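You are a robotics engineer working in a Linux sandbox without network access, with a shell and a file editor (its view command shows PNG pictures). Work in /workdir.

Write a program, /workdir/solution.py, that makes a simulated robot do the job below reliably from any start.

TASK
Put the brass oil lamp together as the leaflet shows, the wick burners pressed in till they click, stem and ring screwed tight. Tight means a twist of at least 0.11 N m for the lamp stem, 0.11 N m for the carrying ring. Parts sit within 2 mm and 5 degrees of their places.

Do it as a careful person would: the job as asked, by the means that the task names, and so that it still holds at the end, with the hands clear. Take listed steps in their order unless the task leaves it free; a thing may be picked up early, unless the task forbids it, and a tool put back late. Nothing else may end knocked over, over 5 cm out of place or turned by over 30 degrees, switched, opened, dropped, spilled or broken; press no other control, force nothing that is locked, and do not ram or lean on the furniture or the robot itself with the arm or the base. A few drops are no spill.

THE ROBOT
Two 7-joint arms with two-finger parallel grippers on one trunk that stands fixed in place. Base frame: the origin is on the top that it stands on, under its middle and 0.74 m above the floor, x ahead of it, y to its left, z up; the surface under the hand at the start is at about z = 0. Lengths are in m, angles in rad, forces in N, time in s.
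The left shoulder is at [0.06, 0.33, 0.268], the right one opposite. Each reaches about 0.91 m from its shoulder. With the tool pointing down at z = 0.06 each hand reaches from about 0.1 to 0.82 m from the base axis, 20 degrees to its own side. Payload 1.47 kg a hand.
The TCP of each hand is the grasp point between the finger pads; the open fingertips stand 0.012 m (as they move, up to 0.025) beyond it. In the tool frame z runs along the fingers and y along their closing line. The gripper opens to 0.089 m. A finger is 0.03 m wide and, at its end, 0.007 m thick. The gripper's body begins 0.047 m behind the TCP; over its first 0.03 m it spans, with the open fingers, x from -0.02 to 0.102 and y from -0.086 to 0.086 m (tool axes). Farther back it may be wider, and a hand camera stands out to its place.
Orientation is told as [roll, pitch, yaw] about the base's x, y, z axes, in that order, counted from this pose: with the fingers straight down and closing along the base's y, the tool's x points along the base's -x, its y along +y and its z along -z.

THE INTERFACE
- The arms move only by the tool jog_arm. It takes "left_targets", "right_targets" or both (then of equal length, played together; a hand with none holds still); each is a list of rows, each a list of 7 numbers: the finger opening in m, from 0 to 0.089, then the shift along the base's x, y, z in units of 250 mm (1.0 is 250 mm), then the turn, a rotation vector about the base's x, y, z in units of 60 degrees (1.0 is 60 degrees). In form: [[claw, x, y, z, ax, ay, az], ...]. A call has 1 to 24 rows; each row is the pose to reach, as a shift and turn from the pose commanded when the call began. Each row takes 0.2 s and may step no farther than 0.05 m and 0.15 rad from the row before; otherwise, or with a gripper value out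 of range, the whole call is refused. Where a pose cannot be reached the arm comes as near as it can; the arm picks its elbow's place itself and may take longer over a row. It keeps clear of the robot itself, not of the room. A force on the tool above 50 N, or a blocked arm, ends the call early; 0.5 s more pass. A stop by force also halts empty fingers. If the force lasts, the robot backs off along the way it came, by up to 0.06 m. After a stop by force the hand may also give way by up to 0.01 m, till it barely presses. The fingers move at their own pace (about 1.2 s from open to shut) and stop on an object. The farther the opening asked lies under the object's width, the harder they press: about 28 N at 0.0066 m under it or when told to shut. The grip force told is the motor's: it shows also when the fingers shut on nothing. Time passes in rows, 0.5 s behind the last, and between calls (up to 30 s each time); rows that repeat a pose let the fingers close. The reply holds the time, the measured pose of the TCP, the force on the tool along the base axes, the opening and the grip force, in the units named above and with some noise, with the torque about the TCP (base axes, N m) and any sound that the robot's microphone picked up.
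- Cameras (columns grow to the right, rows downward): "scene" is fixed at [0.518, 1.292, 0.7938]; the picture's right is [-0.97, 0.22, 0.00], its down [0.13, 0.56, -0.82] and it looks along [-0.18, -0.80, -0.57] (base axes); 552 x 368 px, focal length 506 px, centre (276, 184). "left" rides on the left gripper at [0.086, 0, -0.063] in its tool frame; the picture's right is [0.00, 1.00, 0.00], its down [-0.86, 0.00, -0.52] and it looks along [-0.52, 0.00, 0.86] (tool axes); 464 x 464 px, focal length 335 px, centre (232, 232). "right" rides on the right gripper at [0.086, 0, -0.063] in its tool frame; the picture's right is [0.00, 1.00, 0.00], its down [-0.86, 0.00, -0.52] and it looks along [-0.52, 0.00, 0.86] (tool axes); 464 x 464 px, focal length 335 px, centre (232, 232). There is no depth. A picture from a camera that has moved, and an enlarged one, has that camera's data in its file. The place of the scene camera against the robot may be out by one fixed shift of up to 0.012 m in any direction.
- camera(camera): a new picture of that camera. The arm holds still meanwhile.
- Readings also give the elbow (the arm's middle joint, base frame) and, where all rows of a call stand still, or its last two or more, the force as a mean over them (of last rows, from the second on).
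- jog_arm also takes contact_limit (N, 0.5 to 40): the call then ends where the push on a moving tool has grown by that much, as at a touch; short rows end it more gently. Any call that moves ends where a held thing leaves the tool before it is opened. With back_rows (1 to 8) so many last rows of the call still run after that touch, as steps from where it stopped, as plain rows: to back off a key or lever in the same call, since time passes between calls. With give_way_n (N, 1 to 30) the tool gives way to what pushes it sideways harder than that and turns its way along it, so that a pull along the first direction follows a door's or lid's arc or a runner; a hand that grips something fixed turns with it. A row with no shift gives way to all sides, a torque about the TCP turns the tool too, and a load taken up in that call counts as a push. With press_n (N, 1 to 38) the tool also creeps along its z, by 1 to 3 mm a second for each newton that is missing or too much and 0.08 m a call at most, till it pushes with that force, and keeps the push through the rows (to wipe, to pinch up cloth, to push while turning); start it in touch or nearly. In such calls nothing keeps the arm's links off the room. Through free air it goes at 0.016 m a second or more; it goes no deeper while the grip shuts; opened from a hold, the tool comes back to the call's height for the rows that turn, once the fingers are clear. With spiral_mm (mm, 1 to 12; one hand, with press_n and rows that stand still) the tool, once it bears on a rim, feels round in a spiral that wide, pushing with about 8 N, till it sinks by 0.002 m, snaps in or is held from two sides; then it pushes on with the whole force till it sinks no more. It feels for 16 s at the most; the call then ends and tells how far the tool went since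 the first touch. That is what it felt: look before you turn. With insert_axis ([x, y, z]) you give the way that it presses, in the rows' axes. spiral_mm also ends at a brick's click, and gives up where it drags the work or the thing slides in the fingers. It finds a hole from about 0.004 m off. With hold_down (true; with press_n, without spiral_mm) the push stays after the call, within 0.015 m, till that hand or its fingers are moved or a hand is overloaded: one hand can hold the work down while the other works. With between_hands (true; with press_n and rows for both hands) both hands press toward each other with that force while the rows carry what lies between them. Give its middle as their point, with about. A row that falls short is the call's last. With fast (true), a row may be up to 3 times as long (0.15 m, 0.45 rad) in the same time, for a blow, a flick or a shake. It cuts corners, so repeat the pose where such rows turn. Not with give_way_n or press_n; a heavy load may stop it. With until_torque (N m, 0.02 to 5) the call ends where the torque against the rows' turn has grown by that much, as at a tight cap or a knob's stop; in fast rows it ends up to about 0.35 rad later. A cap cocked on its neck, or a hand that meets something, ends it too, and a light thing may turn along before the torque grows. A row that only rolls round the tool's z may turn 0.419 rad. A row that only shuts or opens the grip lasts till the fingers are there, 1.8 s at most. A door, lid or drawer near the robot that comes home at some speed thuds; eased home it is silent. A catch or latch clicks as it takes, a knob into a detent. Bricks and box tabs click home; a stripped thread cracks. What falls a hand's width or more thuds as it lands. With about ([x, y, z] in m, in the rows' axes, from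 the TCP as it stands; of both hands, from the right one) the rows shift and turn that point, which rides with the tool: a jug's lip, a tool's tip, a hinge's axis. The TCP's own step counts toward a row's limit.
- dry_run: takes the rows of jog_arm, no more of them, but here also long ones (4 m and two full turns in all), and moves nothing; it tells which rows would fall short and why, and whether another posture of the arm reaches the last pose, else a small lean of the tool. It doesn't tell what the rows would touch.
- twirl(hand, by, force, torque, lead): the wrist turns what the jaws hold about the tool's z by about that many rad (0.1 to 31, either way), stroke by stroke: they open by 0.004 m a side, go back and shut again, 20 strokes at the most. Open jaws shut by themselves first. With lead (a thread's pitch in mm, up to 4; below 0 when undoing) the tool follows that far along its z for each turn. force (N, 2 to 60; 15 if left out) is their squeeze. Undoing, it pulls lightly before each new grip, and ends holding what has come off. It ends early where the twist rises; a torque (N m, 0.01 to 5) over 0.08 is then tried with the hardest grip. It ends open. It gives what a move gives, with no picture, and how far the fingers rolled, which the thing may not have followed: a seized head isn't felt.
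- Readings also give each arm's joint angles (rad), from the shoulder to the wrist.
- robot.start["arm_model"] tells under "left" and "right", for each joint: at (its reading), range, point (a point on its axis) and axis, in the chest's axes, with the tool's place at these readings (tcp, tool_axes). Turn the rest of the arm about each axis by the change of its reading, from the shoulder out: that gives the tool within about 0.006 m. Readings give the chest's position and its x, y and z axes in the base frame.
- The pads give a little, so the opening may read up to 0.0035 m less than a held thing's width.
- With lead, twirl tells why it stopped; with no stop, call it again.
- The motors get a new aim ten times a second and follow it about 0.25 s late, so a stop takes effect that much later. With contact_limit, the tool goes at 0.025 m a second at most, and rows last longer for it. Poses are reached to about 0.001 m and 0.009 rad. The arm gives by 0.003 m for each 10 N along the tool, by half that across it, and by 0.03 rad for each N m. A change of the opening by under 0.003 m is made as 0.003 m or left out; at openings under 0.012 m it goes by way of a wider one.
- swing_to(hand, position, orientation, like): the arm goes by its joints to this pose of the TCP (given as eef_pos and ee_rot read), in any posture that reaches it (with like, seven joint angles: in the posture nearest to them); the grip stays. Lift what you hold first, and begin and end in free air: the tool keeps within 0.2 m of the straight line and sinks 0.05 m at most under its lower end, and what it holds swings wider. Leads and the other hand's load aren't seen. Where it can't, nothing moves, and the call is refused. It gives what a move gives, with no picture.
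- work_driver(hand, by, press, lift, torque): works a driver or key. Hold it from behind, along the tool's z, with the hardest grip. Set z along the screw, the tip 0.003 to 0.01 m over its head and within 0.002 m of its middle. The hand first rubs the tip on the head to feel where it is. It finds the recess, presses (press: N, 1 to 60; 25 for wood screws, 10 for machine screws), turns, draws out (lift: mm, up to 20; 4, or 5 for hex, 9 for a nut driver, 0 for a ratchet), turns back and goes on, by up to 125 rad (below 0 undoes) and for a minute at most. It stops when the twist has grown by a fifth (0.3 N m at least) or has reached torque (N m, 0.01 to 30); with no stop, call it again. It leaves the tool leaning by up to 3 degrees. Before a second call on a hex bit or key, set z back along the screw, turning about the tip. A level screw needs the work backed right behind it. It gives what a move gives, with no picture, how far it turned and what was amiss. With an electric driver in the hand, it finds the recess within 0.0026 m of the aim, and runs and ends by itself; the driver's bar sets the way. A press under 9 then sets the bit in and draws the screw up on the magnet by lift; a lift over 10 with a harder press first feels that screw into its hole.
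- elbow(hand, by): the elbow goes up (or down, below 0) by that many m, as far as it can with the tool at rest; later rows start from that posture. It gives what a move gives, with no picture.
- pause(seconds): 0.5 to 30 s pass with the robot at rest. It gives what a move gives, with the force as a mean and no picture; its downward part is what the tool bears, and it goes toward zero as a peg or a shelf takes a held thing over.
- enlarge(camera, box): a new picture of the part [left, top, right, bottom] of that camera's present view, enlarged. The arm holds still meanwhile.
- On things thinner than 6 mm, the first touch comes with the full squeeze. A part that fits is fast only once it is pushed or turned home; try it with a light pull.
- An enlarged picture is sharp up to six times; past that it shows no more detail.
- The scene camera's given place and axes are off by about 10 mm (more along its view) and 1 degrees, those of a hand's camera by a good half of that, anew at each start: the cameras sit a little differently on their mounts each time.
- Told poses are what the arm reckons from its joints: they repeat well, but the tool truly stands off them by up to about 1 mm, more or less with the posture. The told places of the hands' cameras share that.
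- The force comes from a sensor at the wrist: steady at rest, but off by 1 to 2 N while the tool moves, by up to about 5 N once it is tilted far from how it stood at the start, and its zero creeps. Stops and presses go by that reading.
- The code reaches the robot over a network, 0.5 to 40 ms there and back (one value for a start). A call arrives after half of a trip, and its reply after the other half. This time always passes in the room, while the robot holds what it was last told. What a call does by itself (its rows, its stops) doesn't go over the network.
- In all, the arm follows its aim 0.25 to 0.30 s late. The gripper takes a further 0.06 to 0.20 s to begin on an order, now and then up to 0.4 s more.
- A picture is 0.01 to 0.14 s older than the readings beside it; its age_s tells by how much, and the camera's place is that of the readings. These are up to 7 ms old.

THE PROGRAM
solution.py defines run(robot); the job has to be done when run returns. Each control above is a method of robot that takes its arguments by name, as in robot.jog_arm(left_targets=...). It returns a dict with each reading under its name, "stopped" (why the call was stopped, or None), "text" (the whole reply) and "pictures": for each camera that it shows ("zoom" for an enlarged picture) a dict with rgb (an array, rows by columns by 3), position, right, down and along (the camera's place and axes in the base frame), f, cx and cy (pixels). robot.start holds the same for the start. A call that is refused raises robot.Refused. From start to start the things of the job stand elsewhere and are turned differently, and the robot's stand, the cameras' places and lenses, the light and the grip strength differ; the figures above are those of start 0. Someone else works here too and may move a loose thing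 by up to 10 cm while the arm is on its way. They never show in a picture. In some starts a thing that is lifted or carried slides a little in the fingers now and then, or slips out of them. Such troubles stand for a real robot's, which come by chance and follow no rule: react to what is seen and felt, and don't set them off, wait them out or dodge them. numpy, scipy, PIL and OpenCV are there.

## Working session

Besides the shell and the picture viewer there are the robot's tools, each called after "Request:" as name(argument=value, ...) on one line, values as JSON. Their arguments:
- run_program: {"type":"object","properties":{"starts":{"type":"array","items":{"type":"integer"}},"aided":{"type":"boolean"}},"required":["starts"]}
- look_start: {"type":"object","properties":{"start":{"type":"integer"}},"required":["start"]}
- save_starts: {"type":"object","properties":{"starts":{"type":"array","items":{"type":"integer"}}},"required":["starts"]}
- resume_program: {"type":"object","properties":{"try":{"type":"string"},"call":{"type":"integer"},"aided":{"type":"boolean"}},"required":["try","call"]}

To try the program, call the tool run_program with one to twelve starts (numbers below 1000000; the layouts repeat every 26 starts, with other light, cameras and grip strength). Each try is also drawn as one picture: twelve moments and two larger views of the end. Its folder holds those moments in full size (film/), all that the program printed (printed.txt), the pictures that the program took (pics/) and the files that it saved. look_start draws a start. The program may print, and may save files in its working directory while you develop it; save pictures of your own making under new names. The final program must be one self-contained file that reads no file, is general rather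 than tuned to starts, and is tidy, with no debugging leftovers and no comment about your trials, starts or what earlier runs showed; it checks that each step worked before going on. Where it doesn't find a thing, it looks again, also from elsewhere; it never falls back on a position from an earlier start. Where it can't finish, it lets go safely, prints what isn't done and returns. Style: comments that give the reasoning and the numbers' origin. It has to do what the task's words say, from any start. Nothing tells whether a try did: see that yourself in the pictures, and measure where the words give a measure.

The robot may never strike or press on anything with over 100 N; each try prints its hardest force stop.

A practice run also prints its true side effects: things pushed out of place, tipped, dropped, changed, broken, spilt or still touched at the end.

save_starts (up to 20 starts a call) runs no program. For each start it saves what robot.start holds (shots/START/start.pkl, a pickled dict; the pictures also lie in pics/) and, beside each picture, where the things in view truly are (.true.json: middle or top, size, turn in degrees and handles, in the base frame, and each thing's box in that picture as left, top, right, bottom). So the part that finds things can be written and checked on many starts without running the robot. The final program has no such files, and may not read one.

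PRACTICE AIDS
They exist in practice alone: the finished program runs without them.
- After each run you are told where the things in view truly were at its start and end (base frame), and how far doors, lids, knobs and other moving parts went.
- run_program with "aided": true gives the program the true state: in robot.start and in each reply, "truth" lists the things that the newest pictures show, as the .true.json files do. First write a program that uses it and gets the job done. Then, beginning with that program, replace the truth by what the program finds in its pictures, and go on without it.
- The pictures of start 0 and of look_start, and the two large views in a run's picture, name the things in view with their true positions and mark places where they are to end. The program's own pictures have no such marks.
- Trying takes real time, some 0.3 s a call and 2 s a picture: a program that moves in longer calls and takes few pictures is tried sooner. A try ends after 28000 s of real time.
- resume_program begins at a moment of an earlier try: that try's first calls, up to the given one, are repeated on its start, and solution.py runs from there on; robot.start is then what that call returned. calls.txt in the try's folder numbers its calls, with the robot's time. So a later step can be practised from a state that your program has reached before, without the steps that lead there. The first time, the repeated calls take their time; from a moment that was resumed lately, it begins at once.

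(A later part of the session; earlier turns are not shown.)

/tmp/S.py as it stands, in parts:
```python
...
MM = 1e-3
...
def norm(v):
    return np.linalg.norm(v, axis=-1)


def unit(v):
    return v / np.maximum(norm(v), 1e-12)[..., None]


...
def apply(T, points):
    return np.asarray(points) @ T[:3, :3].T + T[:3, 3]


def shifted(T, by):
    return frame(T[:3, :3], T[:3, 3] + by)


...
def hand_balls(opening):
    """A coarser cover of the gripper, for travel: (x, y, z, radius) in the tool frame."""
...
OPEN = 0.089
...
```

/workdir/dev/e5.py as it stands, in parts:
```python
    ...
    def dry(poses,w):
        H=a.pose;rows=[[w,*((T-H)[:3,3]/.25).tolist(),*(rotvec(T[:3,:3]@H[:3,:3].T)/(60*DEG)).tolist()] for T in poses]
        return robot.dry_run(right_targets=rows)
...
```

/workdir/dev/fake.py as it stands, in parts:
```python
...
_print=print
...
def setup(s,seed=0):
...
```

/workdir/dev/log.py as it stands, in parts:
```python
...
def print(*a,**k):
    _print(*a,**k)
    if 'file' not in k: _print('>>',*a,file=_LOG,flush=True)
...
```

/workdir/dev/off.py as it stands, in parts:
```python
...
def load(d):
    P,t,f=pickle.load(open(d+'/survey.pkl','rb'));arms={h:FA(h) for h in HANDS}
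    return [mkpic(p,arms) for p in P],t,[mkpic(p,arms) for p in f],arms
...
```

```bash
cd /workdir && cat dev/log.py dev/full.py dev/fake.py dev/ed.py all.sh lg.sh lq.sh; ls runs | tail -50
```

```text
# ---- dev logging
import time as _t
np.set_printoptions(precision=4,suppress=True,linewidth=200)
_LOG=open('log.txt','w');_N=[0];_T0=_t.time()
def dbg(*a):
    print(*a,file=_LOG,flush=True)
_print=print
def print(*a,**k):
    _print(*a,**k)
    if 'file' not in k: _print('>>',*a,file=_LOG,flush=True)
_call=Arm.call;SW=[]
_STD=('mean force','clock','eef_pos','ee_rot','ft_force','moment','grip_width','finger_force','joint angles','elbow','chest ','joints allow')
def _lcall(self,control,**a):
    _N[0]+=1
    s={k:(v if not k.endswith('targets') else f"{len(v)}x w{v[-1][0]:.3f} {np.round(np.array(v[-1][1:4])*250,1)} {np.round(np.array(v[-1][4:])*60,1)}") for k,v in a.items() if k not in('like','position','orientation','hand','box','camera')}
    q0=self.q;c0=self.readings['clock']
    try:
        r=_call(self,control,**a)
        if control in('swing_to','jog_arm','elbow'): SW.append(dict(n=_N[0],control=control,hand=self.hand,q0=q0,like=np.array(a.get('like',0)),q1=self.q,oq=self.other.q,w=self.width,dt=self.readings['clock']-c0,stopped=r['stopped']))
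    except Exception as e:
        SW.append(dict(n=_N[0],control=control,hand=self.hand,q0=q0,like=np.array(a.get('like',0)),q1=None,oq=self.other.q,w=self.width,why=str(e)))
        dbg(_N[0],self.hand[0],control,'REFUSED',e,np.array(a.get('like',0)),self.q);_N[0]-=1;raise
    ex=[l for l in r['text'].split('\n') if not any(k in l.split(':')[0] for k in _STD)]
    ex=[l.replace('the force on the tool changed by as much as was asked','CONTACT').replace('; the commanded pose is now the measured one','') for l in ex]
    if control in('camera','enlarge'): dbg(f"#{_N[0]} {self.hand[0]} {control}");return r
    dq=f" dq{np.abs(self.q-a['like']).max():.2f}" if 'like' in a else ''
    dbg(f"#{_N[0]} t{self.readings['clock']:.0f}/{_t.time()-_T0:.0f} {self.hand[0]} {control}",*[v if k.endswith('targets') else f"{k}={np.round(v,3)}" for k,v in s.items()],'->',np.round(self.reading('eef_pos')*1000,1),'F',self.reading('ft_force'),'M',self.reading('moment'),f"w{self.width*1000:.1f}/{self.reading('finger_force'):.0f}N{dq}",*ex)
    return r
Arm.call=_lcall
def truth(robot,name=None):
    out={}
    for c in('scene','left','right'):
        _N[0]+=1
        for t in robot.camera(camera=c).get('truth',[]): out[t['name'],tuple(t['centre'])]=t
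    o=[t for t in out.values() if name is None or t['name'] in name]
    dbg('TRUTH',[(t['name'],t['centre'],t['yaw'],t['tilt']) for t in o])
    return o
import pickle as _pk
_pinit=Picture.__init__;RAW=[]
def _lpinit(self,data,arm):
    _pinit(self,data,arm)
    self.raw=dict(rgb=np.array(data['rgb'],np.uint8),f=self.f,centre=self.centre,told=self.told,hand=arm.hand,tool=arm.pose,opening=arm.width,q=arm.q,n=_N[0],opose=arm.other.pose,owidth=arm.other.width,mount=arm.mount,white=arm.white,
                  robot_balls=np.vstack([POST,arm.body()[:len(ARM_BALLS)],arm.other.body()]),truth=arm.readings.get('truth'))
    RAW.append(self.raw)
Picture.__init__=_lpinit
import sys as _sys,traceback as _tb
def _wrap(owner,name,show):
    f=getattr(owner,name) if owner else globals()[name]
    def g(*a,**k):
        t0=_t.process_time();r=f(*a,**k);dbg('  ::',name,show(r,*a),f'[{_t.process_time()-t0:.0f}s]');return r
    if owner: setattr(owner,name,g)
    else: globals()[name]=g
def _ps(T): return f"{np.round(T[:3,3]*1e3,1)} lean{lean(T)/DEG:.1f} yaw{heading(T[:3,0])/DEG:.1f}"
def _fs(f): return f"q{f.quality:.2f} {np.array(list(f.support.values()))} {_ps(f.pose)}"
def _plan(p,g,T,*a):
    n=g.name
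    if not p: return n+' NONE'
    A=T@inv(p.grip);G=p.goal@inv(p.grip);h=[x for x in KIT[n].holds if x.width==p.width][0]
    return f"{n} c{p.cost:.1f} {p.arm.hand[0]} w{p.width*1e3:.0f} pitch {np.arcsin(A[2,0])/DEG:.0f}>{np.arcsin(G[2,0].clip(-1,1))/DEG:.0f} roll {np.arcsin(A[2,1])/DEG:.0f} {np.round(apply(p.grip,h.centre)[::2]*1e3)}"
_wrap(Grips,'plan',_plan)
_wrap(None,'recognise',lambda f,n,*a:n+' '+_fs(f))
FITS=[]
def _fg(f,sh,g,pics,*a):
    FITS.append(dict(name=sh.name,pose=f.pose,guess=g[0],others=f.others,stiffness=f.stiffness,pics=[p.raw['n'] for p in pics]));return f'F{len(FITS)-1} '+sh.name+' '+_fs(f)+f' moved {np.round(f.moved[:3]*1e3,1)} {np.round(f.moved[3:]/DEG,1)}'
_wrap(None,'first_good',_fg)
_wrap(Scout,'measure',lambda T,s,*a:_ps(T)+' lamp '+_ps(s.world.poses[a[4]]))
_wrap(Job,'inspect',lambda h,*a:f'{h*1e3:.1f} mm high')
def checkpoint(job,label):
    w=dict(job.world.__dict__,_tree=(None,None))
    _pk.dump(dict(world=w,scout={k:v for k,v in job.scout.__dict__.items() if k not in('world','arms')},job={k:v for k,v in job.__dict__.items() if k not in('world','arms','scout','built')},arms=[{k:(tuple(v) if k=='load' and v else v) for k,v in a.__dict__.items() if k in('asked','at_work','load','parkings','mount','white','camera','f','size')} for a in job.arms],start={k:v for k,v in _START[0].items()},n=_N[0],readings={k:v for k,v in job.arms[0].readings.items() if k!='pictures'}),open(f'state_{_N[0]}.pkl','wb'))
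    dbg('CHECKPOINT',label,_N[0])
_START=[None]
def restore(robot,path):
    import types
    s=_pk.load(open('/workdir/runs/'+path,'rb'));_START[0]=s['start']
    job=Job(types.SimpleNamespace(start=s['start']));job.world.__dict__.update(s['world']);job.scout.__dict__.update(s['scout']);job.built=job.scout.built;job.__dict__.update(s['job'])
    for a,d in zip(job.arms,s['arms']):
        a.__dict__.update(d);a.robot=robot;a.load=a.load and Load(*a.load);a.readings.update(robot.start)
    _N[0]=s['n'];return job
def guarded(f):
    def run(robot):
        _START[0]=dict(robot.start)
        try: f(robot)
        except Exception: dbg(_tb.format_exc());_print('FAILED',_tb.format_exc()[-200:])
        finally: _pk.dump((_START[0]['arm_model'],_START[0]['chest position'],SW),open('swings.pkl','wb'));_pk.dump(RAW,open('raw.pkl','wb'));_pk.dump(FITS,open('fits.pkl','wb'))
    return run
def surveyed(robot):
    """A job with the stored survey of this start (0..25)."""
    LAY=_pk.load(open('/workdir/dev/layouts.pkl','rb'))
    s=min(LAY,key=lambda s:sum(norm(np.subtract(LAY[s]['start'][h+'_joint angles'],robot.start[h+'_joint angles'])) for h in HANDS));L=LAY[s]
    job=Job(robot);w=job.world;w.poses,w.leaflet,w.boards,w.top,w.wall=L['poses'],L['leaflet'],L['boards'],L['top'],L['wall']
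    f=L['furniture'];w.furniture=np.vstack([w.stand_points,f[cKDTree(w.stand_points).query(f)[0]>0.006]])
    for a,c in zip(job.arms,L['cams']): a.mount,a.white=c;a.jog((0.38-a.pose[2,3])*EZ,step=.03)
    for a in job.arms: a.choose_parkings()
    dbg('layout',s);return job,s
_mount=Job.mount
def _lmount(self,name,step):
    checkpoint(self,'before '+name);_mount(self,name,step)
Job.mount=_lmount
_fh=Job.free_hands
def _lfh(self):
    _fh(self);checkpoint(self,'freed')
Job.free_hands=_lfh
run=guarded(run)
# kinematic fake robot: planning only. usage: fake.py [-v] LAYOUT[:seed] ...
import glob,pickle,sys,time,types,traceback
_src=''.join(open(f).read() for f in sorted(glob.glob('/workdir/src/*.py')))
exec(compile(_src,'/tmp/S.py','exec'));open('/tmp/S.py','w').write(_src)
np.set_printoptions(precision=2,suppress=True,linewidth=200)
LAY=pickle.load(open('/workdir/dev/layouts.pkl','rb'));V='-v' in sys.argv
class Robot:
    class Refused(Exception): pass
    def __init__(s,L):
        s.start=dict(L['start']);s.n=0;s.block={h:0 for h in HANDS};s.turns=0;s.swings=0;s.push=0
        s.kin={h:Kinematics(s.start['arm_model'][h],np.array(s.start['chest position'])) for h in HANDS}
        s.q={h:np.array(s.start[h+'_joint angles']) if L['q'] is None else L['q'][i] for i,h in enumerate(HANDS)};s.w={h:OPEN for h in HANDS}
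        s.start.update(s.reply())
    def reply(s,**k):
        r=dict(stopped=None,heard=None);s.n+=1
        for h in HANDS:
            T=s.kin[h].tool_pose(s.q[h])[0]
            r.update({h+'_joint angles':s.q[h],h+'_eef_pos':T[:3,3],h+'_ee_rot':Rotation.from_matrix(T[:3,:3]@tool_axes(0)).as_euler('xyz'),h+'_grip_width':s.w[h],h+'_mean force':np.zeros(3),h+'_ft_force':np.zeros(3),h+'_moment':np.zeros(3),h+'_finger_force':0})
        r.update(k);return r
    def pause(s,seconds): return s.reply()
    def swing_to(s,hand,position,orientation,like): s.q[hand]=np.array(like);s.swings+=1;return s.reply()
    def jog_arm(s,**a):
        h='left' if 'left_targets' in a else 'right';k=s.kin[h];T0=k.tool_pose(s.q[h])[0];rows=a[h+'_targets']
        for r in rows[::-1][::3][::-1]:
            G=shifted(turned(T0,np.array(r[4:])*60*DEG,T0[:3,3]+np.array(a.get('about',(0,0,0)))),np.array(r[1:4])*.25)
            if norm(np.array(r[4:]))>0.9 and abs(T0[2,2])>.99 and abs(r[6])>.9:
                q=s.q[h].copy();q[6]+=np.sign(k.jacobian(k.links(q))[0,5,6])*rotvec(G[:3,:3]@k.tool_pose(q)[0,:3,:3].T)[2]
            else: q=s.q[h]
            s.q[h]=np.clip(k.solve(G,q,25)[0][0],k.low,k.high)
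        w=rows[-1][0]
        if w<s.w[h]-1e-4: w=max(w,0.008 if w==0 and not s.block[h] else s.block[h])
        elif w>s.w[h]+1e-4 and s.w[h]==s.block[h]: s.block[h]=0
        s.w[h]=w
        if 'until_torque' in a: s.turns+=1;return s.reply(stopped='torque' if s.turns%3==0 else None)
        return s.reply(heard='click' if len(rows)==3 and rows[1]==rows[2] else None)
def note(*a):
    NOTES.append(' '.join(map(str,a)))
    if V: _print('   ',*a,flush=True)
_print=print
def print(*a): note('!!',*a)
class Pic:
    def __init__(s,arm): s.camera=s.told=arm.pose@arm.camera;s.arm=arm
    def shows(s,c,p): return np.ones(len(p))
def snap(arm,points=None,margin=0): return Pic(arm)
def refine(fits,pictures,*a,**k):
    for f in fits: f.quality,f.spread,f.support=1,0,{p:100 for p in pictures}
    return fits[0]
def recognise(name,guess,pictures,world): return refine([Fit(KIT[name].pieces,guess,None)],pictures)
_pick=Job.pick
def _fpick(self,name,plan):
    A=self.world.poses[name]@inv(plan.grip);G=plan.goal@inv(plan.grip)
    if plan.cost>4.5 or V or plan.goal[2,3]<0.035: note(f"{name}{' STAGE' if plan.goal[2,3]<0.035 else ''} c{plan.cost:.1f} {plan.arm.hand[0]} w{plan.width*1e3:.0f} p{np.arcsin(A[2,0])/DEG:.0f}>{np.arcsin(G[2,0].clip(-1,1))/DEG:.0f} r{np.arcsin(A[2,1])/DEG:.0f}")
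    plan.arm.grip(plan.width+PLAY);plan.arm.robot.block[plan.arm.hand]=plan.width-MM;return _pick(self,name,plan)
Job.pick=_fpick
def _twist(self,p): self._tw=getattr(self,'_tw',0)+0.02;return self._tw
Arm.twist=_twist
_vp=viewing_postures;_look=look;BEST=[]
def viewing_postures(*a):
    r=_vp(*a);BEST.extend(x[0] for x in r);return r
def look(*a,**k):
    BEST.clear();r=_look(*a,**k);LOOKS.append(min(BEST))
    if min(BEST)>7.5: note(f'look{min(BEST):.0f}@{CUR[0]}')
    return r
_mount=Job.mount;CUR=['']
def _fmount(self,name,step): CUR[0]=name;_mount(self,name,step)
Job.mount=_fmount
_inspect=Job.inspect
def _finspect(self,name,*a):
    h=_inspect(self,name,*a);self.world.poses[name]=shifted(self.world.poses[name],-h*EZ);return 0
Job.inspect=_finspect
ATTEMPTS=2
def setup(s,seed=0):
    L=LAY[s];job=Job(Robot(L));w=job.world
    w.poses={k:v.copy() for k,v in L['poses'].items()};w.leaflet,w.boards,w.top,w.wall=L['leaflet'],L['boards'],L['top'],L['wall']
    f=L['furniture'];w.furniture=np.vstack([w.stand_points,f[cKDTree(w.stand_points).query(f)[0]>0.006]])
    for n,T in w.poses.items():
        sh=KIT[n];T=squared_up(sh,T);m=apply(T,sh.middle)
        for rest in sh.rests:
            spins=np.arange(sh.fold)*2*np.pi/sh.fold if sh.fold else [heading(T[2,:3])-heading(rest)]
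            t=min((least_turn(T[:3,:3]@rot(EZ*x)@rest,EZ) for x in spins),key=norm);F=turned(T,t,m);d=apply(F,sh.corners)[:,2].min()-support_height(w,m)
            if norm(t)<(14 if sh is BURNER or sh is BEAD else 6)*DEG and abs(d)<4*MM: T=shifted(F,-d*EZ)
        w.poses[n]=T
    rng=np.random.default_rng(seed*100+s)
    for n in rng.permutation(list(KIT)) if seed else []:
        others=cKDTree(np.vstack([w.furniture]+[apply(T,KIT[k].sparse) for k,T in w.poses.items() if k!=n])[:,:2])
        for _ in range(30*(n!='stem')*(apply(w.poses[n],KIT[n].corners)[:,2].min()<0.002)):
            T=shifted(turned(w.poses[n],EZ*rng.normal(0,.4),w.poses[n][:3,3]),level(rng.random()*7)*rng.uniform(.04,.1));P=apply(T,KIT[n].sparse)
            if others.query(P[:,:2])[0].min()>0.012 and on_plan(w.top,P).min()>0 and (n!='foot' or min(norm(T[:3,3]-b) for b in w.bases+[0*EZ])>0.17): w.poses[n]=T;break
    for a in job.arms: a.choose_parkings()
    job.scout.survey=lambda:None
    return job
NOTES=[];LOOKS=[]
if __name__=='__main__':
  for arg in [a for a in sys.argv[1:] if a[0]!='-']:
    NOTES.clear();LOOKS.clear();t0=time.time();job=setup(*map(int,arg.split(':')))
    try: job.assemble();job.stand_clear();r='ok'
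    except Trouble as e: r='FAIL'
    except Exception: r='CRASH '+traceback.format_exc()[-600:]
    _print(f"{arg} {r} {time.time()-t0:.0f}s sw{job.arms[0].robot.swings}",'; '.join(dict.fromkeys(NOTES)) if not V else '',flush=True)
def sub(p,*pairs):
    import glob
    p=glob.glob('/workdir/src/'+p+'*')[0] if p.isdigit() else p
    s=open(p).read()
    for a,b in zip(pairs[::2],pairs[1::2]):
        if isinstance(a,tuple):
            i=s.index(a[0]);j=s.index(a[1],i) if a[1] else len(s);s=s[:i]+b+s[j:];continue
        assert s.count(a)==1,(p,a,s.count(a))
        s=s.replace(a,b)
    open(p,'w').write(s)
#!/bin/bash
# all.sh ARGS...: fake runs on two cores
cd /workdir; export OMP_NUM_THREADS=1 OPENBLAS_NUM_THREADS=1
printf '%s\n' "$@" | xargs -P2 -n2 python3 -W ignore dev/fake.py | sort -n
#!/bin/bash
# lg.sh RUN [from] [to]: compact log
cd /workdir; grep -v "swing_to\|enlarge\| camera$\|pause" runs/$1/log.txt | sed -e 's/ jog_arm//; s/contact_limit/cl/; s/\[ \+/[/g; s/ \+/ /g; s/ \]/]/g; s/\[-\?0\. -\?0\. -\?0\.\]/0/g; s/\/[0-9]* \([lr]\) / \1 /; s/stopped in row \([0-9]*\) ([a-z]* hand): the force on the tool changed.*/STOP\1/; s/:: first_good//' | cut -c1-210 | sed -n "${2:-1},${3:-\$}p"
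#!/bin/bash
# quiet log: only eventful lines
cd /workdir; ./lg.sh $1 | sed 's/; the commanded.*//; s/about=[^]]*\]//; s/stopped in row [0-9]* ([a-z]* hand): //' | grep -v "F \[-\?[0-3]\.[0-9]\? -\?[0-3]\.[0-9]\? -\?[0-3]\.[0-9]\?\] .*N$" | grep -v "^ File\|\^\|^  F[0-9]" | cut -c1-${W:-180}
019_start23
020_start23
021_start23
022_start28
022_start31
022_start32
022_start37
023_start11
023_start12
023_start14
023_start15
023_start16
023_start2
023_start5
023_start6
024_start15
024_start16
024_start2
024_start23
025_start0
025_start1
025_start10
025_start12
025_start13
025_start17
025_start18
025_start3
025_start4
025_start7
025_start8
025_start9
026_start19
026_start20
026_start21
026_start22
026_start23
026_start24
026_start25
027_start4
028_start0
028_start1
028_start12
028_start16
028_start22
028_start25
028_start7
028_start9
029_start16
030_start12
031_start12
```

```bash
cd /workdir && cat dev/e5.py; python3 -c "
import pickle
d=pickle.load(open('/tmp/lim.pkl','rb'));print(type(d),len(d));print(d[0])
d=pickle.load(open('runs/031_start12/dry.pkl','rb'));print(type(d),len(d));print(d[0] if isinstance(d,list) else d.keys())
"
```

```text
@guarded
def run(robot):
    import types
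    L=_pk.load(open('/workdir/dev/layouts.pkl','rb'))[12];job=Job(types.SimpleNamespace(start=L['start']))
    for a in job.arms: a.robot=robot;a.readings.update(robot.start)
    a=job.arms[1];base=job.world.bases[0];print(a.q,a.pose[:3,3],a.other.q)
    def dry(poses,w):
        H=a.pose;rows=[[w,*((T-H)[:3,3]/.25).tolist(),*(rotvec(T[:3,:3]@H[:3,:3].T)/(60*DEG)).tolist()] for T in poses]
        return robot.dry_run(right_targets=rows)
    import re
    rng=np.random.default_rng(1);D=[];a.jog((.15,-.05,.08));H=a.pose
    for i in range(420):
        post=i%3==2;ang=rng.uniform(.2,1.9) if post else rng.uniform(-2.0,-.3);w=rng.choice([.02,.06])
        z=rng.choice([.02,.02,.1]);tilt=rng.uniform(0,70)*DEG*(rng.random()>.15);td=ang+rng.normal(0,.8)-(.9 if post else 0)
        R=rot(np.cross(EZ,level(td))*tilt)@tool_axes(heading(-H[:3,0])+rng.uniform(-3,3))
        c=0*EZ if post else base;xs=np.arange(.24,.02,-.012)
        P=[frame(R,c+level(ang)*x+z*EZ) for x in xs];P=[frame(R,H[:3,3])]+P
        try: t=dry(P,float(w))['text']
        except Exception as e: t='EXC '+str(e)
        D.append(dict(post=post,ang=ang,w=w,P=P,text=t,q=a.q,oq=a.other.q))
    _pk.dump(D,open('dry.pkl','wb'))
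<class 'list'> 204
{'post': False, 'ang': -1.1299032380095637, 'w': np.float64(0.06), 'P': [array([[-0.95953373, -0.2310297 , -0.16099784,  0.1784    ],
       [-0.24447311,  0.96718814,  0.06913761,  0.1619    ],
       [ 0.13974236,  0.10569951, -0.98453019,  0.1995    ],
       [ 0.        ,  0.        ,  0.        ,  1.        ]]), array([[-0.95953373, -0.2310297 , -0.16099784,  0.16251936],
       [-0.24447311,  0.96718814,  0.06913761,  0.11285098],
       [ 0.13974236,  0.10569951, -0.98453019,  0.1       ],
       [ 0.        ,  0.        ,  0.        ,  1.        ]]), array([[-0.95953373, -0.2310297 , -0.16099784,  0.15739839],
       [-0.24447311,  0.96718814,  0.06913761,  0.12370343],
       [ 0.13974236,  0.10569951, -0.98453019,  0.1       ],
       [ 0.        ,  0.        ,  0.        ,  1.        ]]), array([[-0.95953373, -0.2310297 , -0.16099784,  0.15227742],
       [-0.24447311,  0.96718814,  0.06913761,  0.13455589],
       [ 0.13974236,  0.10569951, -0.98453019,  0.1       ],
       [ 0.        ,  0.        ,  0.        ,  1.        ]]), array([[-0.95953373, -0.2310297 , -0.16099784,  0.14715645],
       [-0.24447311,  0.96718814,  0.06913761,  0.14540834],
       [ 0.13974236,  0.10569951, -0.98453019,  0.1       ],
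       [ 0.        ,  0.        ,  0.        ,  1.        ]]), array([[-0.95953373, -0.2310297 , -0.16099784,  0.14203549],
       [-0.24447311,  0.96718814,  0.06913761,  0.15626079],
       [ 0.13974236,  0.10569951, -0.98453019,  0.1       ],
       [ 0.        ,  0.        ,  0.        ,  1.        ]]), array([[-0.95953373, -0.2310297 , -0.16099784,  0.13691452],
       [-0.24447311,  0.96718814,  0.06913761,  0.16711324],
       [ 0.13974236,  0.10569951, -0.98453019,  0.1       ],
       [ 0.        ,  0.        ,  0.        ,  1.        ]]), array([[-0.95953373, -0.2310297 , -0.16099784,  0.13179355],
       [-0.24447311,  0.96718814,  0.06913761,  0.17796569],
       [ 0.13974236,  0.10569951, -0.98453019,  0.1       ],
       [ 0.        ,  0.        ,  0.        ,  1.        ]]), array([[-0.95953373, -0.2310297 , -0.16099784,  0.12667258],
       [-0.24447311,  0.96718814,  0.06913761,  0.18881814],
       [ 0.13974236,  0.10569951, -0.98453019,  0.1       ],
       [ 0.        ,  0.        ,  0.        ,  1.        ]]), array([[-0.95953373, -0.2310297 , -0.16099784,  0.12155161],
       [-0.24447311,  0.96718814,  0.06913761,  0.19967059],
       [ 0.13974236,  0.10569951, -0.98453019,  0.1       ],
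       [ 0.        ,  0.        ,  0.        ,  1.        ]]), array([[-0.95953373, -0.2310297 , -0.16099784,  0.11643065],
       [-0.24447311,  0.96718814,  0.06913761,  0.21052304],
       [ 0.13974236,  0.10569951, -0.98453019,  0.1       ],
       [ 0.        ,  0.        ,  0.        ,  1.        ]]), array([[-0.95953373, -0.2310297 , -0.16099784,  0.11130968],
       [-0.24447311,  0.96718814,  0.06913761,  0.22137549],
       [ 0.13974236,  0.10569951, -0.98453019,  0.1       ],
       [ 0.        ,  0.        ,  0.        ,  1.        ]]), array([[-0.95953373, -0.2310297 , -0.16099784,  0.10618871],
       [-0.24447311,  0.96718814,  0.06913761,  0.23222794],
       [ 0.13974236,  0.10569951, -0.98453019,  0.1       ],
       [ 0.        ,  0.        ,  0.        ,  1.        ]]), array([[-0.95953373, -0.2310297 , -0.16099784,  0.10106774],
       [-0.24447311,  0.96718814,  0.06913761,  0.24308039],
       [ 0.13974236,  0.10569951, -0.98453019,  0.1       ],
       [ 0.        ,  0.        ,  0.        ,  1.        ]]), array([[-0.95953373, -0.2310297 , -0.16099784,  0.09594677],
       [-0.24447311,  0.96718814,  0.06913761,  0.25393284],
       [ 0.13974236,  0.10569951, -0.98453019,  0.1       ],
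       [ 0.        ,  0.        ,  0.        ,  1.        ]]), array([[-0.95953373, -0.2310297 , -0.16099784,  0.09082581],
       [-0.24447311,  0.96718814,  0.06913761,  0.2647853 ],
       [ 0.13974236,  0.10569951, -0.98453019,  0.1       ],
       [ 0.        ,  0.        ,  0.        ,  1.        ]]), array([[-0.95953373, -0.2310297 , -0.16099784,  0.08570484],
       [-0.24447311,  0.96718814,  0.06913761,  0.27563775],
       [ 0.13974236,  0.10569951, -0.98453019,  0.1       ],
       [ 0.        ,  0.        ,  0.        ,  1.        ]]), array([[-0.95953373, -0.2310297 , -0.16099784,  0.08058387],
       [-0.24447311,  0.96718814,  0.06913761,  0.2864902 ],
       [ 0.13974236,  0.10569951, -0.98453019,  0.1       ],
       [ 0.        ,  0.        ,  0.        ,  1.        ]]), array([[-0.95953373, -0.2310297 , -0.16099784,  0.0754629 ],
       [-0.24447311,  0.96718814,  0.06913761,  0.29734265],
       [ 0.13974236,  0.10569951, -0.98453019,  0.1       ],
       [ 0.        ,  0.        ,  0.        ,  1.        ]]), array([[-0.95953373, -0.2310297 , -0.16099784,  0.07034194],
       [-0.24447311,  0.96718814,  0.06913761,  0.3081951 ],
       [ 0.13974236,  0.10569951, -0.98453019,  0.1       ],
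       [ 0.        ,  0.        ,  0.        ,  1.        ]])], 'text': "right hand would fall short: row 11, 12, 13, 14, 15, 16, 17, 18, 19, 20 (row 11: the arm would meet the robot's body; short by 0.009 m and 0.0 rad; no clear posture reaches the last pose from here)", 'q': array([-0.274,  0.281,  1.758,  2.281, -0.979,  0.757, -1.714]), 'oq': array([ 1.353, -1.133, -0.583,  2.03 , -0.609,  2.082, -0.642]), 'ok': array([[-0.95953373, -0.2310297 , -0.16099784,  0.12155161],
       [-0.24447311,  0.96718814,  0.06913761,  0.19967059],
       [ 0.13974236,  0.10569951, -0.98453019,  0.1       ],
       [ 0.        ,  0.        ,  0.        ,  1.        ]]), 'bad': array([[-0.95953373, -0.2310297 , -0.16099784,  0.11643065],
       [-0.24447311,  0.96718814,  0.06913761,  0.21052304],
       [ 0.13974236,  0.10569951, -0.98453019,  0.1       ],
       [ 0.        ,  0.        ,  0.        ,  1.        ]]), 'qok': array([ 0.38795249,  0.70882984,  1.14006419,  1.97247544, -0.61699157,
        0.87848803, -1.5692358 ]), 'qbad': array([ 0.43456109,  0.72841257,  1.1194064 ,  1.93025136, -0.62306015,
        0.89224842, -1.55794214]), 'short': 0.009, 'why': 'body'}
<class 'list'> 420
{'post': False, 'ang': -1.1299032380095637, 'w': np.float64(0.06), 'P': [array([[-0.95953373, -0.2310297 , -0.16099784,  0.1784    ],
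       [-0.24447311,  0.96718814,  0.06913761,  0.1619    ],
       [ 0.13974236,  0.10569951, -0.98453019,  0.1995    ],
       [ 0.        ,  0.        ,  0.        ,  1.        ]]), array([[-0.95953373, -0.2310297 , -0.16099784,  0.16251936],
       [-0.24447311,  0.96718814,  0.06913761,  0.11285098],
       [ 0.13974236,  0.10569951, -0.98453019,  0.1       ],
       [ 0.        ,  0.        ,  0.        ,  1.        ]]), array([[-0.95953373, -0.2310297 , -0.16099784,  0.15739839],
       [-0.24447311,  0.96718814,  0.06913761,  0.12370343],
       [ 0.13974236,  0.10569951, -0.98453019,  0.1       ],
       [ 0.        ,  0.        ,  0.        ,  1.        ]]), array([[-0.95953373, -0.2310297 , -0.16099784,  0.15227742],
       [-0.24447311,  0.96718814,  0.06913761,  0.13455589],
       [ 0.13974236,  0.10569951, -0.98453019,  0.1       ],
       [ 0.        ,  0.        ,  0.        ,  1.        ]]), array([[-0.95953373, -0.2310297 , -0.16099784,  0.14715645],
       [-0.24447311,  0.96718814,  0.06913761,  0.14540834],
       [ 0.13974236,  0.10569951, -0.98453019,  0.1       ],
       [ 0.        ,  0.        ,  0.        ,  1.        ]]), array([[-0.95953373, -0.2310297 , -0.16099784,  0.14203549],
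       [-0.24447311,  0.96718814,  0.06913761,  0.15626079],
       [ 0.13974236,  0.10569951, -0.98453019,  0.1       ],
       [ 0.        ,  0.        ,  0.        ,  1.        ]]), array([[-0.95953373, -0.2310297 , -0.16099784,  0.13691452],
       [-0.24447311,  0.96718814,  0.06913761,  0.16711324],
       [ 0.13974236,  0.10569951, -0.98453019,  0.1       ],
       [ 0.        ,  0.        ,  0.        ,  1.        ]]), array([[-0.95953373, -0.2310297 , -0.16099784,  0.13179355],
       [-0.24447311,  0.96718814,  0.06913761,  0.17796569],
       [ 0.13974236,  0.10569951, -0.98453019,  0.1       ],
       [ 0.        ,  0.        ,  0.        ,  1.        ]]), array([[-0.95953373, -0.2310297 , -0.16099784,  0.12667258],
       [-0.24447311,  0.96718814,  0.06913761,  0.18881814],
       [ 0.13974236,  0.10569951, -0.98453019,  0.1       ],
       [ 0.        ,  0.        ,  0.        ,  1.        ]]), array([[-0.95953373, -0.2310297 , -0.16099784,  0.12155161],
       [-0.24447311,  0.96718814,  0.06913761,  0.19967059],
       [ 0.13974236,  0.10569951, -0.98453019,  0.1       ],
       [ 0.        ,  0.        ,  0.        ,  1.        ]]), array([[-0.95953373, -0.2310297 , -0.16099784,  0.11643065],
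       [-0.24447311,  0.96718814,  0.06913761,  0.21052304],
       [ 0.13974236,  0.10569951, -0.98453019,  0.1       ],
       [ 0.        ,  0.        ,  0.        ,  1.        ]]), array([[-0.95953373, -0.2310297 , -0.16099784,  0.11130968],
       [-0.24447311,  0.96718814,  0.06913761,  0.22137549],
       [ 0.13974236,  0.10569951, -0.98453019,  0.1       ],
       [ 0.        ,  0.        ,  0.        ,  1.        ]]), array([[-0.95953373, -0.2310297 , -0.16099784,  0.10618871],
       [-0.24447311,  0.96718814,  0.06913761,  0.23222794],
       [ 0.13974236,  0.10569951, -0.98453019,  0.1       ],
       [ 0.        ,  0.        ,  0.        ,  1.        ]]), array([[-0.95953373, -0.2310297 , -0.16099784,  0.10106774],
       [-0.24447311,  0.96718814,  0.06913761,  0.24308039],
       [ 0.13974236,  0.10569951, -0.98453019,  0.1       ],
       [ 0.        ,  0.        ,  0.        ,  1.        ]]), array([[-0.95953373, -0.2310297 , -0.16099784,  0.09594677],
       [-0.24447311,  0.96718814,  0.06913761,  0.25393284],
       [ 0.13974236,  0.10569951, -0.98453019,  0.1       ],
       [ 0.        ,  0.        ,  0.        ,  1.        ]]), array([[-0.95953373, -0.2310297 , -0.16099784,  0.09082581],
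       [-0.24447311,  0.96718814,  0.06913761,  0.2647853 ],
       [ 0.13974236,  0.10569951, -0.98453019,  0.1       ],
       [ 0.        ,  0.        ,  0.        ,  1.        ]]), array([[-0.95953373, -0.2310297 , -0.16099784,  0.08570484],
       [-0.24447311,  0.96718814,  0.06913761,  0.27563775],
       [ 0.13974236,  0.10569951, -0.98453019,  0.1       ],
       [ 0.        ,  0.        ,  0.        ,  1.        ]]), array([[-0.95953373, -0.2310297 , -0.16099784,  0.08058387],
       [-0.24447311,  0.96718814,  0.06913761,  0.2864902 ],
       [ 0.13974236,  0.10569951, -0.98453019,  0.1       ],
       [ 0.        ,  0.        ,  0.        ,  1.        ]]), array([[-0.95953373, -0.2310297 , -0.16099784,  0.0754629 ],
       [-0.24447311,  0.96718814,  0.06913761,  0.29734265],
       [ 0.13974236,  0.10569951, -0.98453019,  0.1       ],
       [ 0.        ,  0.        ,  0.        ,  1.        ]]), array([[-0.95953373, -0.2310297 , -0.16099784,  0.07034194],
       [-0.24447311,  0.96718814,  0.06913761,  0.3081951 ],
       [ 0.13974236,  0.10569951, -0.98453019,  0.1       ],
       [ 0.        ,  0.        ,  0.        ,  1.        ]])], 'text': "right hand would fall short: row 11, 12, 13, 14, 15, 16, 17, 18, 19, 20 (row 11: the arm would meet the robot's body; short by 0.009 m and 0.0 rad; no clear posture reaches the last pose from here)", 'q': array([-0.274,  0.281,  1.758,  2.281, -0.979,  0.757, -1.714]), 'oq': array([ 1.353, -1.133, -0.583,  2.03 , -0.609,  2.082, -0.642])}
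```

```bash
cd /workdir && cat > /tmp/fitcol.py <<'EOF'
import sys;sys.argv=['x']
__name__='x';exec(open('/workdir/dev/fake.py').read())
from scipy.optimize import least_squares
d=[x for x in pickle.load(open('/tmp/lim.pkl','rb')) if not x['post'] and x['why']=='body']
job=setup(12);base=job.world.bases[0];arm=job.arms[1]
P=[];W=[];Q=[]
for x in d:
    u=unit((x['bad']-x['ok'])[:3,3]);s=min(x['short'],0.012)
    P.append(shifted(x['bad'],-u*s));W.append(x['w']);Q.append(x['qok'])
P=np.array(P);W=np.array(W);_print(len(P))
def ballgap(T,B):
    c=apply(T,B[:,:3]);return norm(c[:,:2]-base[:2])-B[:,3]
rows=[]
for T,w in zip(P,W):
    B=hand_balls(w);B2=hand_balls(OPEN)
    g=ballgap(T,B);g2=ballgap(T,B2)
    rows.append((T[2,3],w*1e3,g.argmin(),g.min()*1e3,g2.argmin(),g2.min()*1e3,norm((T[:3,3]-base)[:2])*1e3,np.degrees(np.arccos(-T[2,2]))))
rows=np.array(rows)
for z in(.02,.1):
  for w in (20,60):
    r=rows[(abs(rows[:,0]-z)<.01)&(rows[:,1]==w)]
    for k in np.unique(r[:,2]): _print(z,w,int(k),np.sort(r[r[:,2]==k,3]).round().astype(int))
EOF
python3 /tmp/fitcol.py
```

```text
129
0.02 20 0 [ 57  66  71  74  78  84  85  95 107]
0.02 20 2 [94]
0.02 20 3 [37 51 77 89 93]
0.02 20 5 [ 84  85  89  93 102 106]
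0.02 20 7 [76 90 94]
0.02 20 8 [69]
0.02 20 9 [ 87  93  93  97 102 106]
0.02 20 10 [50 52 56]
0.02 20 11 [54 55 56 56 57 60 62 62 64 64 65 68 68 69 70 72 73 77 78]
0.02 60 0 [52 67 72 72 76 80 83]
0.02 60 2 [64 66 67]
0.02 60 3 [ 68  73  74  75  78 195]
0.02 60 5 [65 67 70 78 79 79 79 82 83]
0.02 60 10 [50 54 54 56]
0.02 60 11 [54 55 55 56 58 58 58 59 59 59 60 62 62 63 64 65 70 72 73]
0.1 20 0 [53 73 87]
0.1 20 3 [66 71 76 81 84]
0.1 20 7 [61 77]
0.1 20 9 [76 77]
0.1 20 11 [58 58]
0.1 60 0 [52 64 65 65 68 69]
0.1 60 3 [60 63 66 68]
0.1 60 5 [70 72 74]
0.1 60 11 [65]/tmp/fitcol.py:17: RuntimeWarning: invalid value encountered in arccos
  rows.append((T[2,3],w*1e3,g.argmin(),g.min()*1e3,g2.argmin(),g2.min()*1e3,norm((T[:3,3]-base)[:2])*1e3,np.degrees(np.arccos(-T[2,2]))))
```

```bash
cd /workdir && cat >> /tmp/fitcol.py <<'EOF'
_print('----')
keep=rows[:,3]<150;P=P[keep];W=W[keep]
def balls(p,w):
    k,y1,z1,R1,y2,z2,R2,x3,z3,R3,x4,z4,R4,y5,z5,R5=p
    return np.array([(0,s*(w*500*k+y1),z1,R1) for s in(-1,1)]+[(0,s*y2,z2,R2) for s in(-1,1)]+[(x3,0,z3,R3),(x4,0,z4,R4)]+[(0,s*y5,z5,R5) for s in(-1,1)])*MM
def res(p): return np.array([ballgap(T,balls(p,w)).min()*1e3 for T,w in zip(P,W)])
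rng=np.random.default_rng(0);best=[]
for t in range(14):
    p0=np.array([1,5,10,85,70,-50,90,0,-100,100,90,-80,85,40,-20,85.])+rng.normal(0,1,16)*np.r_[.5,[10]*15]*(t>0)
    r=least_squares(res,p0,loss='cauchy',f_scale=2,x_scale=np.r_[.1,[5]*15],max_nfev=60);best.append((r.cost,r.x))
best.sort(key=lambda b:b[0])
for c,p in best[:4]: _print(round(c),p.round(1))
p=best[0][1];r=res(p);_print(np.sort(r).round().astype(int))
_print(np.bincount([ballgap(T,balls(p,w)).argmin() for T,w in zip(P,W)]))
EOF
python3 -W ignore /tmp/fitcol.py | sed -n '/----/,$p'
```

```text
----
416 [  0.9  23.7  -4.   88.3  70.1 -33.   85.   -5.4 -96.4 115.7  86.  -96.4  94.1  48.2 -21.4  92.9]
418 [  -0.3   80.9  -40.2   82.8  138.9 -107.7   19.    -5.3  -96.3  115.7   87.5  -95.6   92.7   51.5    2.4   84. ]
419 [  0.7  32.2  -4.5  88.4  67.8 -33.1  87.   -7.9 -97.4 113.4  86.7 -96.1  93.5  35.3 -39.4  71.9]
419 [  1.4  12.9   0.4  84.   70.6 -32.3  84.4  -5.  -96.3 116.   85.3 -96.5  94.7  38.7 -18.6  96.7]
[-20 -13 -12 -11 -10  -9  -9  -9  -8  -8  -7  -7  -7  -7  -6  -6  -6  -5  -4  -4  -4  -4  -4  -4  -4  -4  -3  -3  -3  -3  -2  -2  -2  -2  -2  -2  -2  -2  -2  -1  -1  -1  -1  -1  -1  -1  -1  -1  -1
  -1  -1   0   0   0   0   0   0   0   0   0   0   0   0   0   0   0   0   1   1   1   1   1   1   1   1   1   2   2   2   2   2   2   2   2   3   3   3   4   4   4   4   4   4   4   5   5   5   6
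   6   6   6   7   7   7   7   8   8   8   8   8   9   9  10  10  10  11  12  13  13  13  13  13  14  15  18  19  21  22]
[18 16  9 26  6 38  7  8]
```

```bash
cd /workdir && cat > /tmp/fd.py <<'EOF'
import pickle,numpy as np
L=pickle.load(open('/workdir/dev/layouts.pkl','rb'))
for s in sorted(L):
    p=L[s]['poses']['foot'][:3,3];w=L[s]['wall']
    print(s,p[:2].round(2),[round(float(np.hypot(p[0]-b[0],p[1]-b[1])),2) for b in((.06,.33),(.06,-.33),(0,0))],round(w[1]-p@w[0],2),end=' | ')
EOF
python3 /tmp/fd.py; ls runs/028_start1; cat runs/028_start1/printed.txt | head; grep -n "def \|^class " src/60_picture.py src/70_finding.py
```

```text
0 [0.36 0.23] [0.31, 0.63, 0.42] 0.39 | 1 [0.17 0.16] [0.2, 0.5, 0.24] 0.4 | 2 [ 0.28 -0.06] [0.45, 0.35, 0.29] 0.44 | 3 [0.27 0.35] [0.21, 0.72, 0.45] 0.53 | 4 [0.27 0.29] [0.21, 0.66, 0.4] 0.5 | 5 [0.24 0.18] [0.23, 0.55, 0.3] 0.36 | 6 [0.24 0.32] [0.18, 0.67, 0.4] 0.58 | 7 [0.23 0.23] [0.2, 0.58, 0.32] 0.44 | 8 [ 0.35 -0.04] [0.47, 0.42, 0.36] 0.35 | 9 [0.24 0.25] [0.19, 0.61, 0.34] 0.47 | 10 [ 0.35 -0.08] [0.5, 0.39, 0.36] 0.35 | 11 [0.35 0.24] [0.31, 0.64, 0.42] 0.43 | 12 [0.43 0.18] [0.4, 0.62, 0.46] 0.34 | 13 [0.22 0.24] [0.18, 0.59, 0.32] 0.52 | 14 [0.37 0.25] [0.32, 0.66, 0.44] 0.46 | 15 [0.28 0.19] [0.26, 0.57, 0.34] 0.41 | 16 [ 0.19 -0.18] [0.52, 0.2, 0.26] 0.49 | 17 [0.29 0.32] [0.23, 0.69, 0.43] 0.5 | 18 [0.27 0.32] [0.21, 0.68, 0.42] 0.54 | 19 [0.37 0.24] [0.33, 0.65, 0.44] 0.42 | 20 [ 0.23 -0.09] [0.46, 0.3, 0.25] 0.47 | 21 [0.22 0.28] [0.16, 0.63, 0.36] 0.41 | 22 [0.25 0.3 ] [0.19, 0.66, 0.39] 0.55 | 23 [0.39 0.15] [0.37, 0.58, 0.41] 0.33 | 24 [0.42 0.19] [0.39, 0.63, 0.46] 0.34 | 25 [0.47 0.19] [0.43, 0.66, 0.5] 0.33 | calls.txt
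film
film.png
fits.pkl
log.txt
pics
printed.txt
raw.pkl
solution.py
swings.pkl
ring moved
bead no plan
burner 1 moved
burner 2 moved
src/60_picture.py:3:def ramp(x, low, high):
src/60_picture.py:7:def chroma(rgb):
src/60_picture.py:13:def sample(image, uv, outside=0):
src/60_picture.py:20:def fill_hull(canvas, uv, value):
src/60_picture.py:25:class Picture:
src/60_picture.py:28:    def __init__(self, data, arm):
src/60_picture.py:42:    def classify(self):
src/60_picture.py:65:    def camera(self):
src/60_picture.py:71:    def project(self, points):
src/60_picture.py:76:    def block(self, corners, depth=None):
src/60_picture.py:84:    def block_boxes(self, tool, boxes):
src/60_picture.py:96:    def sees(self, points):
src/60_picture.py:100:    def shows(self, material, points):
src/60_picture.py:103:    def project_pieces(self, pieces, T):
src/60_picture.py:108:    def outline(self, pieces, T, others=()):
src/60_picture.py:144:    def edges(self, pieces, T, reach, others=()):
src/60_picture.py:181:def freedom(shift, turn, axes=np.eye(3)):
src/60_picture.py:194:class Fit:
src/60_picture.py:199:    def __init__(self, pieces, pose, stiffness, others=(), pivot=None):
src/60_picture.py:205:def refine(fits, pictures, reaches=(6, 5, 4, 3, 2, 1.4, 1, 0.7), calibrate=False, anchor=None):
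src/60_picture.py:216:        def prior(at, stiffness, value):
src/60_picture.py:268:def any_way_up(shape):
src/60_picture.py:278:def resting_poses(shape, rests):
src/60_picture.py:287:def match(shape, pictures, spot, radius, others, rests):
src/70_finding.py:17:def balance_colours(pictures, arm):
src/70_finding.py:28:def from_above(pictures, material, height):
src/70_finding.py:40:def on_plan(image, points):
src/70_finding.py:44:def best_placement(layers, yaws):
src/70_finding.py:60:def leaflet_face(across, heights):
src/70_finding.py:66:def find_leaflet(pictures, world):
src/70_finding.py:85:def hide_leaflet(picture, world):
src/70_finding.py:93:def find_boards(pictures, world):
src/70_finding.py:117:def support_height(world, point):
src/70_finding.py:122:def find_table_top(pictures, world):
src/70_finding.py:135:def coloured_spots(pictures, shape, top):
src/70_finding.py:150:def telling_views(pictures, point, count):
src/70_finding.py:163:def likely_poses(name, pictures, world):
src/70_finding.py:176:def best_fit(shape, poses, pictures, others):
src/70_finding.py:182:def squared_up(shape, T):
src/70_finding.py:191:def settle(shape, fit, pictures, world):
src/70_finding.py:209:def recognise(name, guess, pictures, world):
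src/70_finding.py:221:def calibrate_on_foot(pictures, world):
```

```bash
cd /workdir && grep -h "REFUSED" runs/02*/log.txt runs/03*/log.txt | sed 's/.*REFUSED the [a-z]* arm refused //; s/\[.*//' | sed 's/[0-9.]\+/N/g' | sort | uniq -c | sort -rn | head; sed -n 205,267p src/60_picture.py; sed -n 176,228p src/70_finding.py
```

```text
     83 swing_to: it found no way there; nothing moved 
def refine(fits, pictures, reaches=(6, 5, 4, 3, 2, 1.4, 1, 0.7), calibrate=False, anchor=None):
    """Gauss-Newton on all outlines in all pictures, with edges sought within shrinking reaches (mm).
    Each picture may shift by the arm's error, except the anchor: the poses then come out as the arm
    in that posture reckons them.  With calibrate, the cameras' mounts are unknowns too."""
    mounts = 6 * len(fits)
    size = mounts + 12 + 4 * len(pictures)
    slips = np.zeros((len(pictures), 4))        # each picture's shift, and by how many pixels blur swells things
    arms = {p.arm.hand: p.arm for p in pictures}
    for reach in np.array(reaches) * MM:
        H, g = np.zeros((size, size)), np.zeros(size)

        def prior(at, stiffness, value):
            H[at:at + len(value), at:at + len(value)] += stiffness
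            g[at:at + len(value)] -= stiffness @ value

        for i, hand in enumerate(HANDS):
            if calibrate and hand in arms:
                prior(mounts + 6 * i, MOUNT_PRIOR, arms[hand].mount)
            else:
                prior(mounts + 6 * i, 1e16 * np.eye(6), np.zeros(6))
        for j, slip in enumerate(slips):
            spread = np.array([1e-6 if pictures[j] is anchor else ARM_ERROR] * 3 + [0.3])
            prior(mounts + 12 + 4 * j, np.diag(spread ** -2.0), slip)
        for i, fit in enumerate(fits):
            prior(6 * i, fit.stiffness, fit.moved)
            pivot = apply(fit.pose, fit.pivot)
            fit.support, count = {}, 0
            for j, picture in enumerate(pictures):
                if not picture.sees(apply(fit.pose, np.vstack([p[::6] for _, p in fit.pieces]))).any():
                    continue
                points, out, offset, plain = picture.edges(fit.pieces, shifted(fit.pose, slips[j, :3]), reach, fit.others)
                if len(points) < 12:
                    continue
                C = picture.camera
                pixel = norm(pivot - C[:3, 3]) / picture.f
                offset -= pixel * slips[j, 3]
                fit.support[picture] = np.sum((plain > 0.3) & (np.abs(offset) < max(0.6 * MM, pixel)))
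                count += len(points)
                J = np.c_[out, np.cross(points - pivot, out),
                          -out @ C[:3, :3], -np.cross(points - C[:3, 3], out) @ C[:3, :3], out, np.full(len(out), pixel)]
                # Neighbouring points err alike, so a picture counts as 40 of them at most.
                weight = (plain / (1 + (offset / max(reach / 2.5, 0.7 * pixel)) ** 2) ** 2
                          * min(1, 40 / len(points)) / max(0.12 * MM, 0.3 * pixel) ** 2)
                m, s = mounts + 6 * HANDS.index(picture.arm.hand), mounts + 12 + 4 * j
                at = np.r_[6 * i:6 * i + 6, m:m + 6, s:s + 4]
                H[np.ix_(at, at)] += J.T @ (J * weight[:, None])
                g[at] += J.T @ (weight * offset)
            fit.quality = sum(fit.support.values()) / max(count, 1)
        step = np.linalg.solve(H, g)
        for i, fit in enumerate(fits):
            d = step[6 * i:6 * i + 6]
            fit.pose = shifted(turned(fit.pose, d[3:], apply(fit.pose, fit.pivot)), d[:3])
            fit.moved = fit.moved + d
        for i, hand in enumerate(HANDS):
            if calibrate and hand in arms:
                arms[hand].mount = arms[hand].mount + step[mounts + 6 * i:mounts + 6 * i + 6]
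        slips += step[mounts + 12:].reshape(-1, 4)
    for i, fit in enumerate(fits[:-1]):
        apart = np.eye(3, size, 6 * i) - np.eye(3, size, mounts - 6)
        fit.spread = np.sqrt(np.linalg.eigvalsh(apart[:2] @ np.linalg.solve(H, apart[:2].T)).max())
    return fits[0]


def best_fit(shape, poses, pictures, others):
    fits = [refine([Fit(shape.pieces, T, ANYHOW, others)], telling_views(pictures, apply(T, shape.middle), 5))
            for T in poses]
    return max(fits, key=lambda fit: fit.quality)


def squared_up(shape, T):
    """Of the poses that look alike, the one with a level y axis, and the bead's z upward."""
    if shape.fold:
        return T
    axis = -T[:3, 2] if shape is BEAD and T[2, 2] < 0 else T[:3, 2]
    R = rot(EZ * heading(axis)) @ rot(EY * np.arccos(np.clip(axis[2], -1, 1)))
    return frame(R, apply(T, shape.middle) - R @ shape.middle)


def settle(shape, fit, pictures, world):
    """Pictures from above tell height and tilt poorly.  So a part is taken to lie flat on the table
    or a board wherever that suits them as well as the free fit does."""
    T = squared_up(shape, fit.pose)
    middle, up = apply(T, shape.middle), T[2, :3]
    for rest in shape.rests:
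        spins = np.arange(shape.fold) * 2 * np.pi / shape.fold if shape.fold else [heading(up) - heading(rest)]
        turn = min((least_turn(T[:3, :3] @ rot(EZ * spin) @ rest, EZ) for spin in spins), key=norm)
        flat = turned(T, turn, middle)
        drop = apply(flat, shape.corners)[:, 2].min() - support_height(world, middle)
        if norm(turn) < 25 * DEG and abs(drop) < 5 * MM:
            rested = refine([Fit(shape.pieces, shifted(flat, -drop * EZ), ON_TABLE, fit.others)], pictures)
            if rested.quality > fit.quality - 0.03:
                return rested
    fit.pose = T
    return fit


def recognise(name, guess, pictures, world):
    """The best fit near the guessed pose: as guessed, else lying as usual, else any way up."""
    shape, others = KIT[name], world.pieces([name])
    best = best_fit(shape, [guess], pictures, others)
    for rests in (shape.rests, any_way_up(shape)):
        if best.quality < SURE:
            spot = apply(guess, shape.middle)
            found = match(shape, pictures[-3:], spot, 0.6 * min(shape.reach, 0.05), others, rests)
            best = max(best, best_fit(shape, [T for _, T in found[:6]], pictures, others), key=lambda fit: fit.quality)
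    return settle(shape, best, pictures, world)


def calibrate_on_foot(pictures, world):
    """The foot is large enough to be found while the cameras' mounts are still 10 mm off."""
    score, T = max(likely_poses("foot", pictures, world), key=lambda g: g[0], default=(0, None))
    if score < 0.4:
        raise Trouble("the lamp foot was not found")
    fit = Fit(FOOT.pieces, frame(p=np.r_[T[:2, 3], 0]), ON_TABLE)
    world.poses["foot"] = refine([fit], pictures, (16, 12, 8, 5, 3, 2, 1.5), calibrate=True).pose
```

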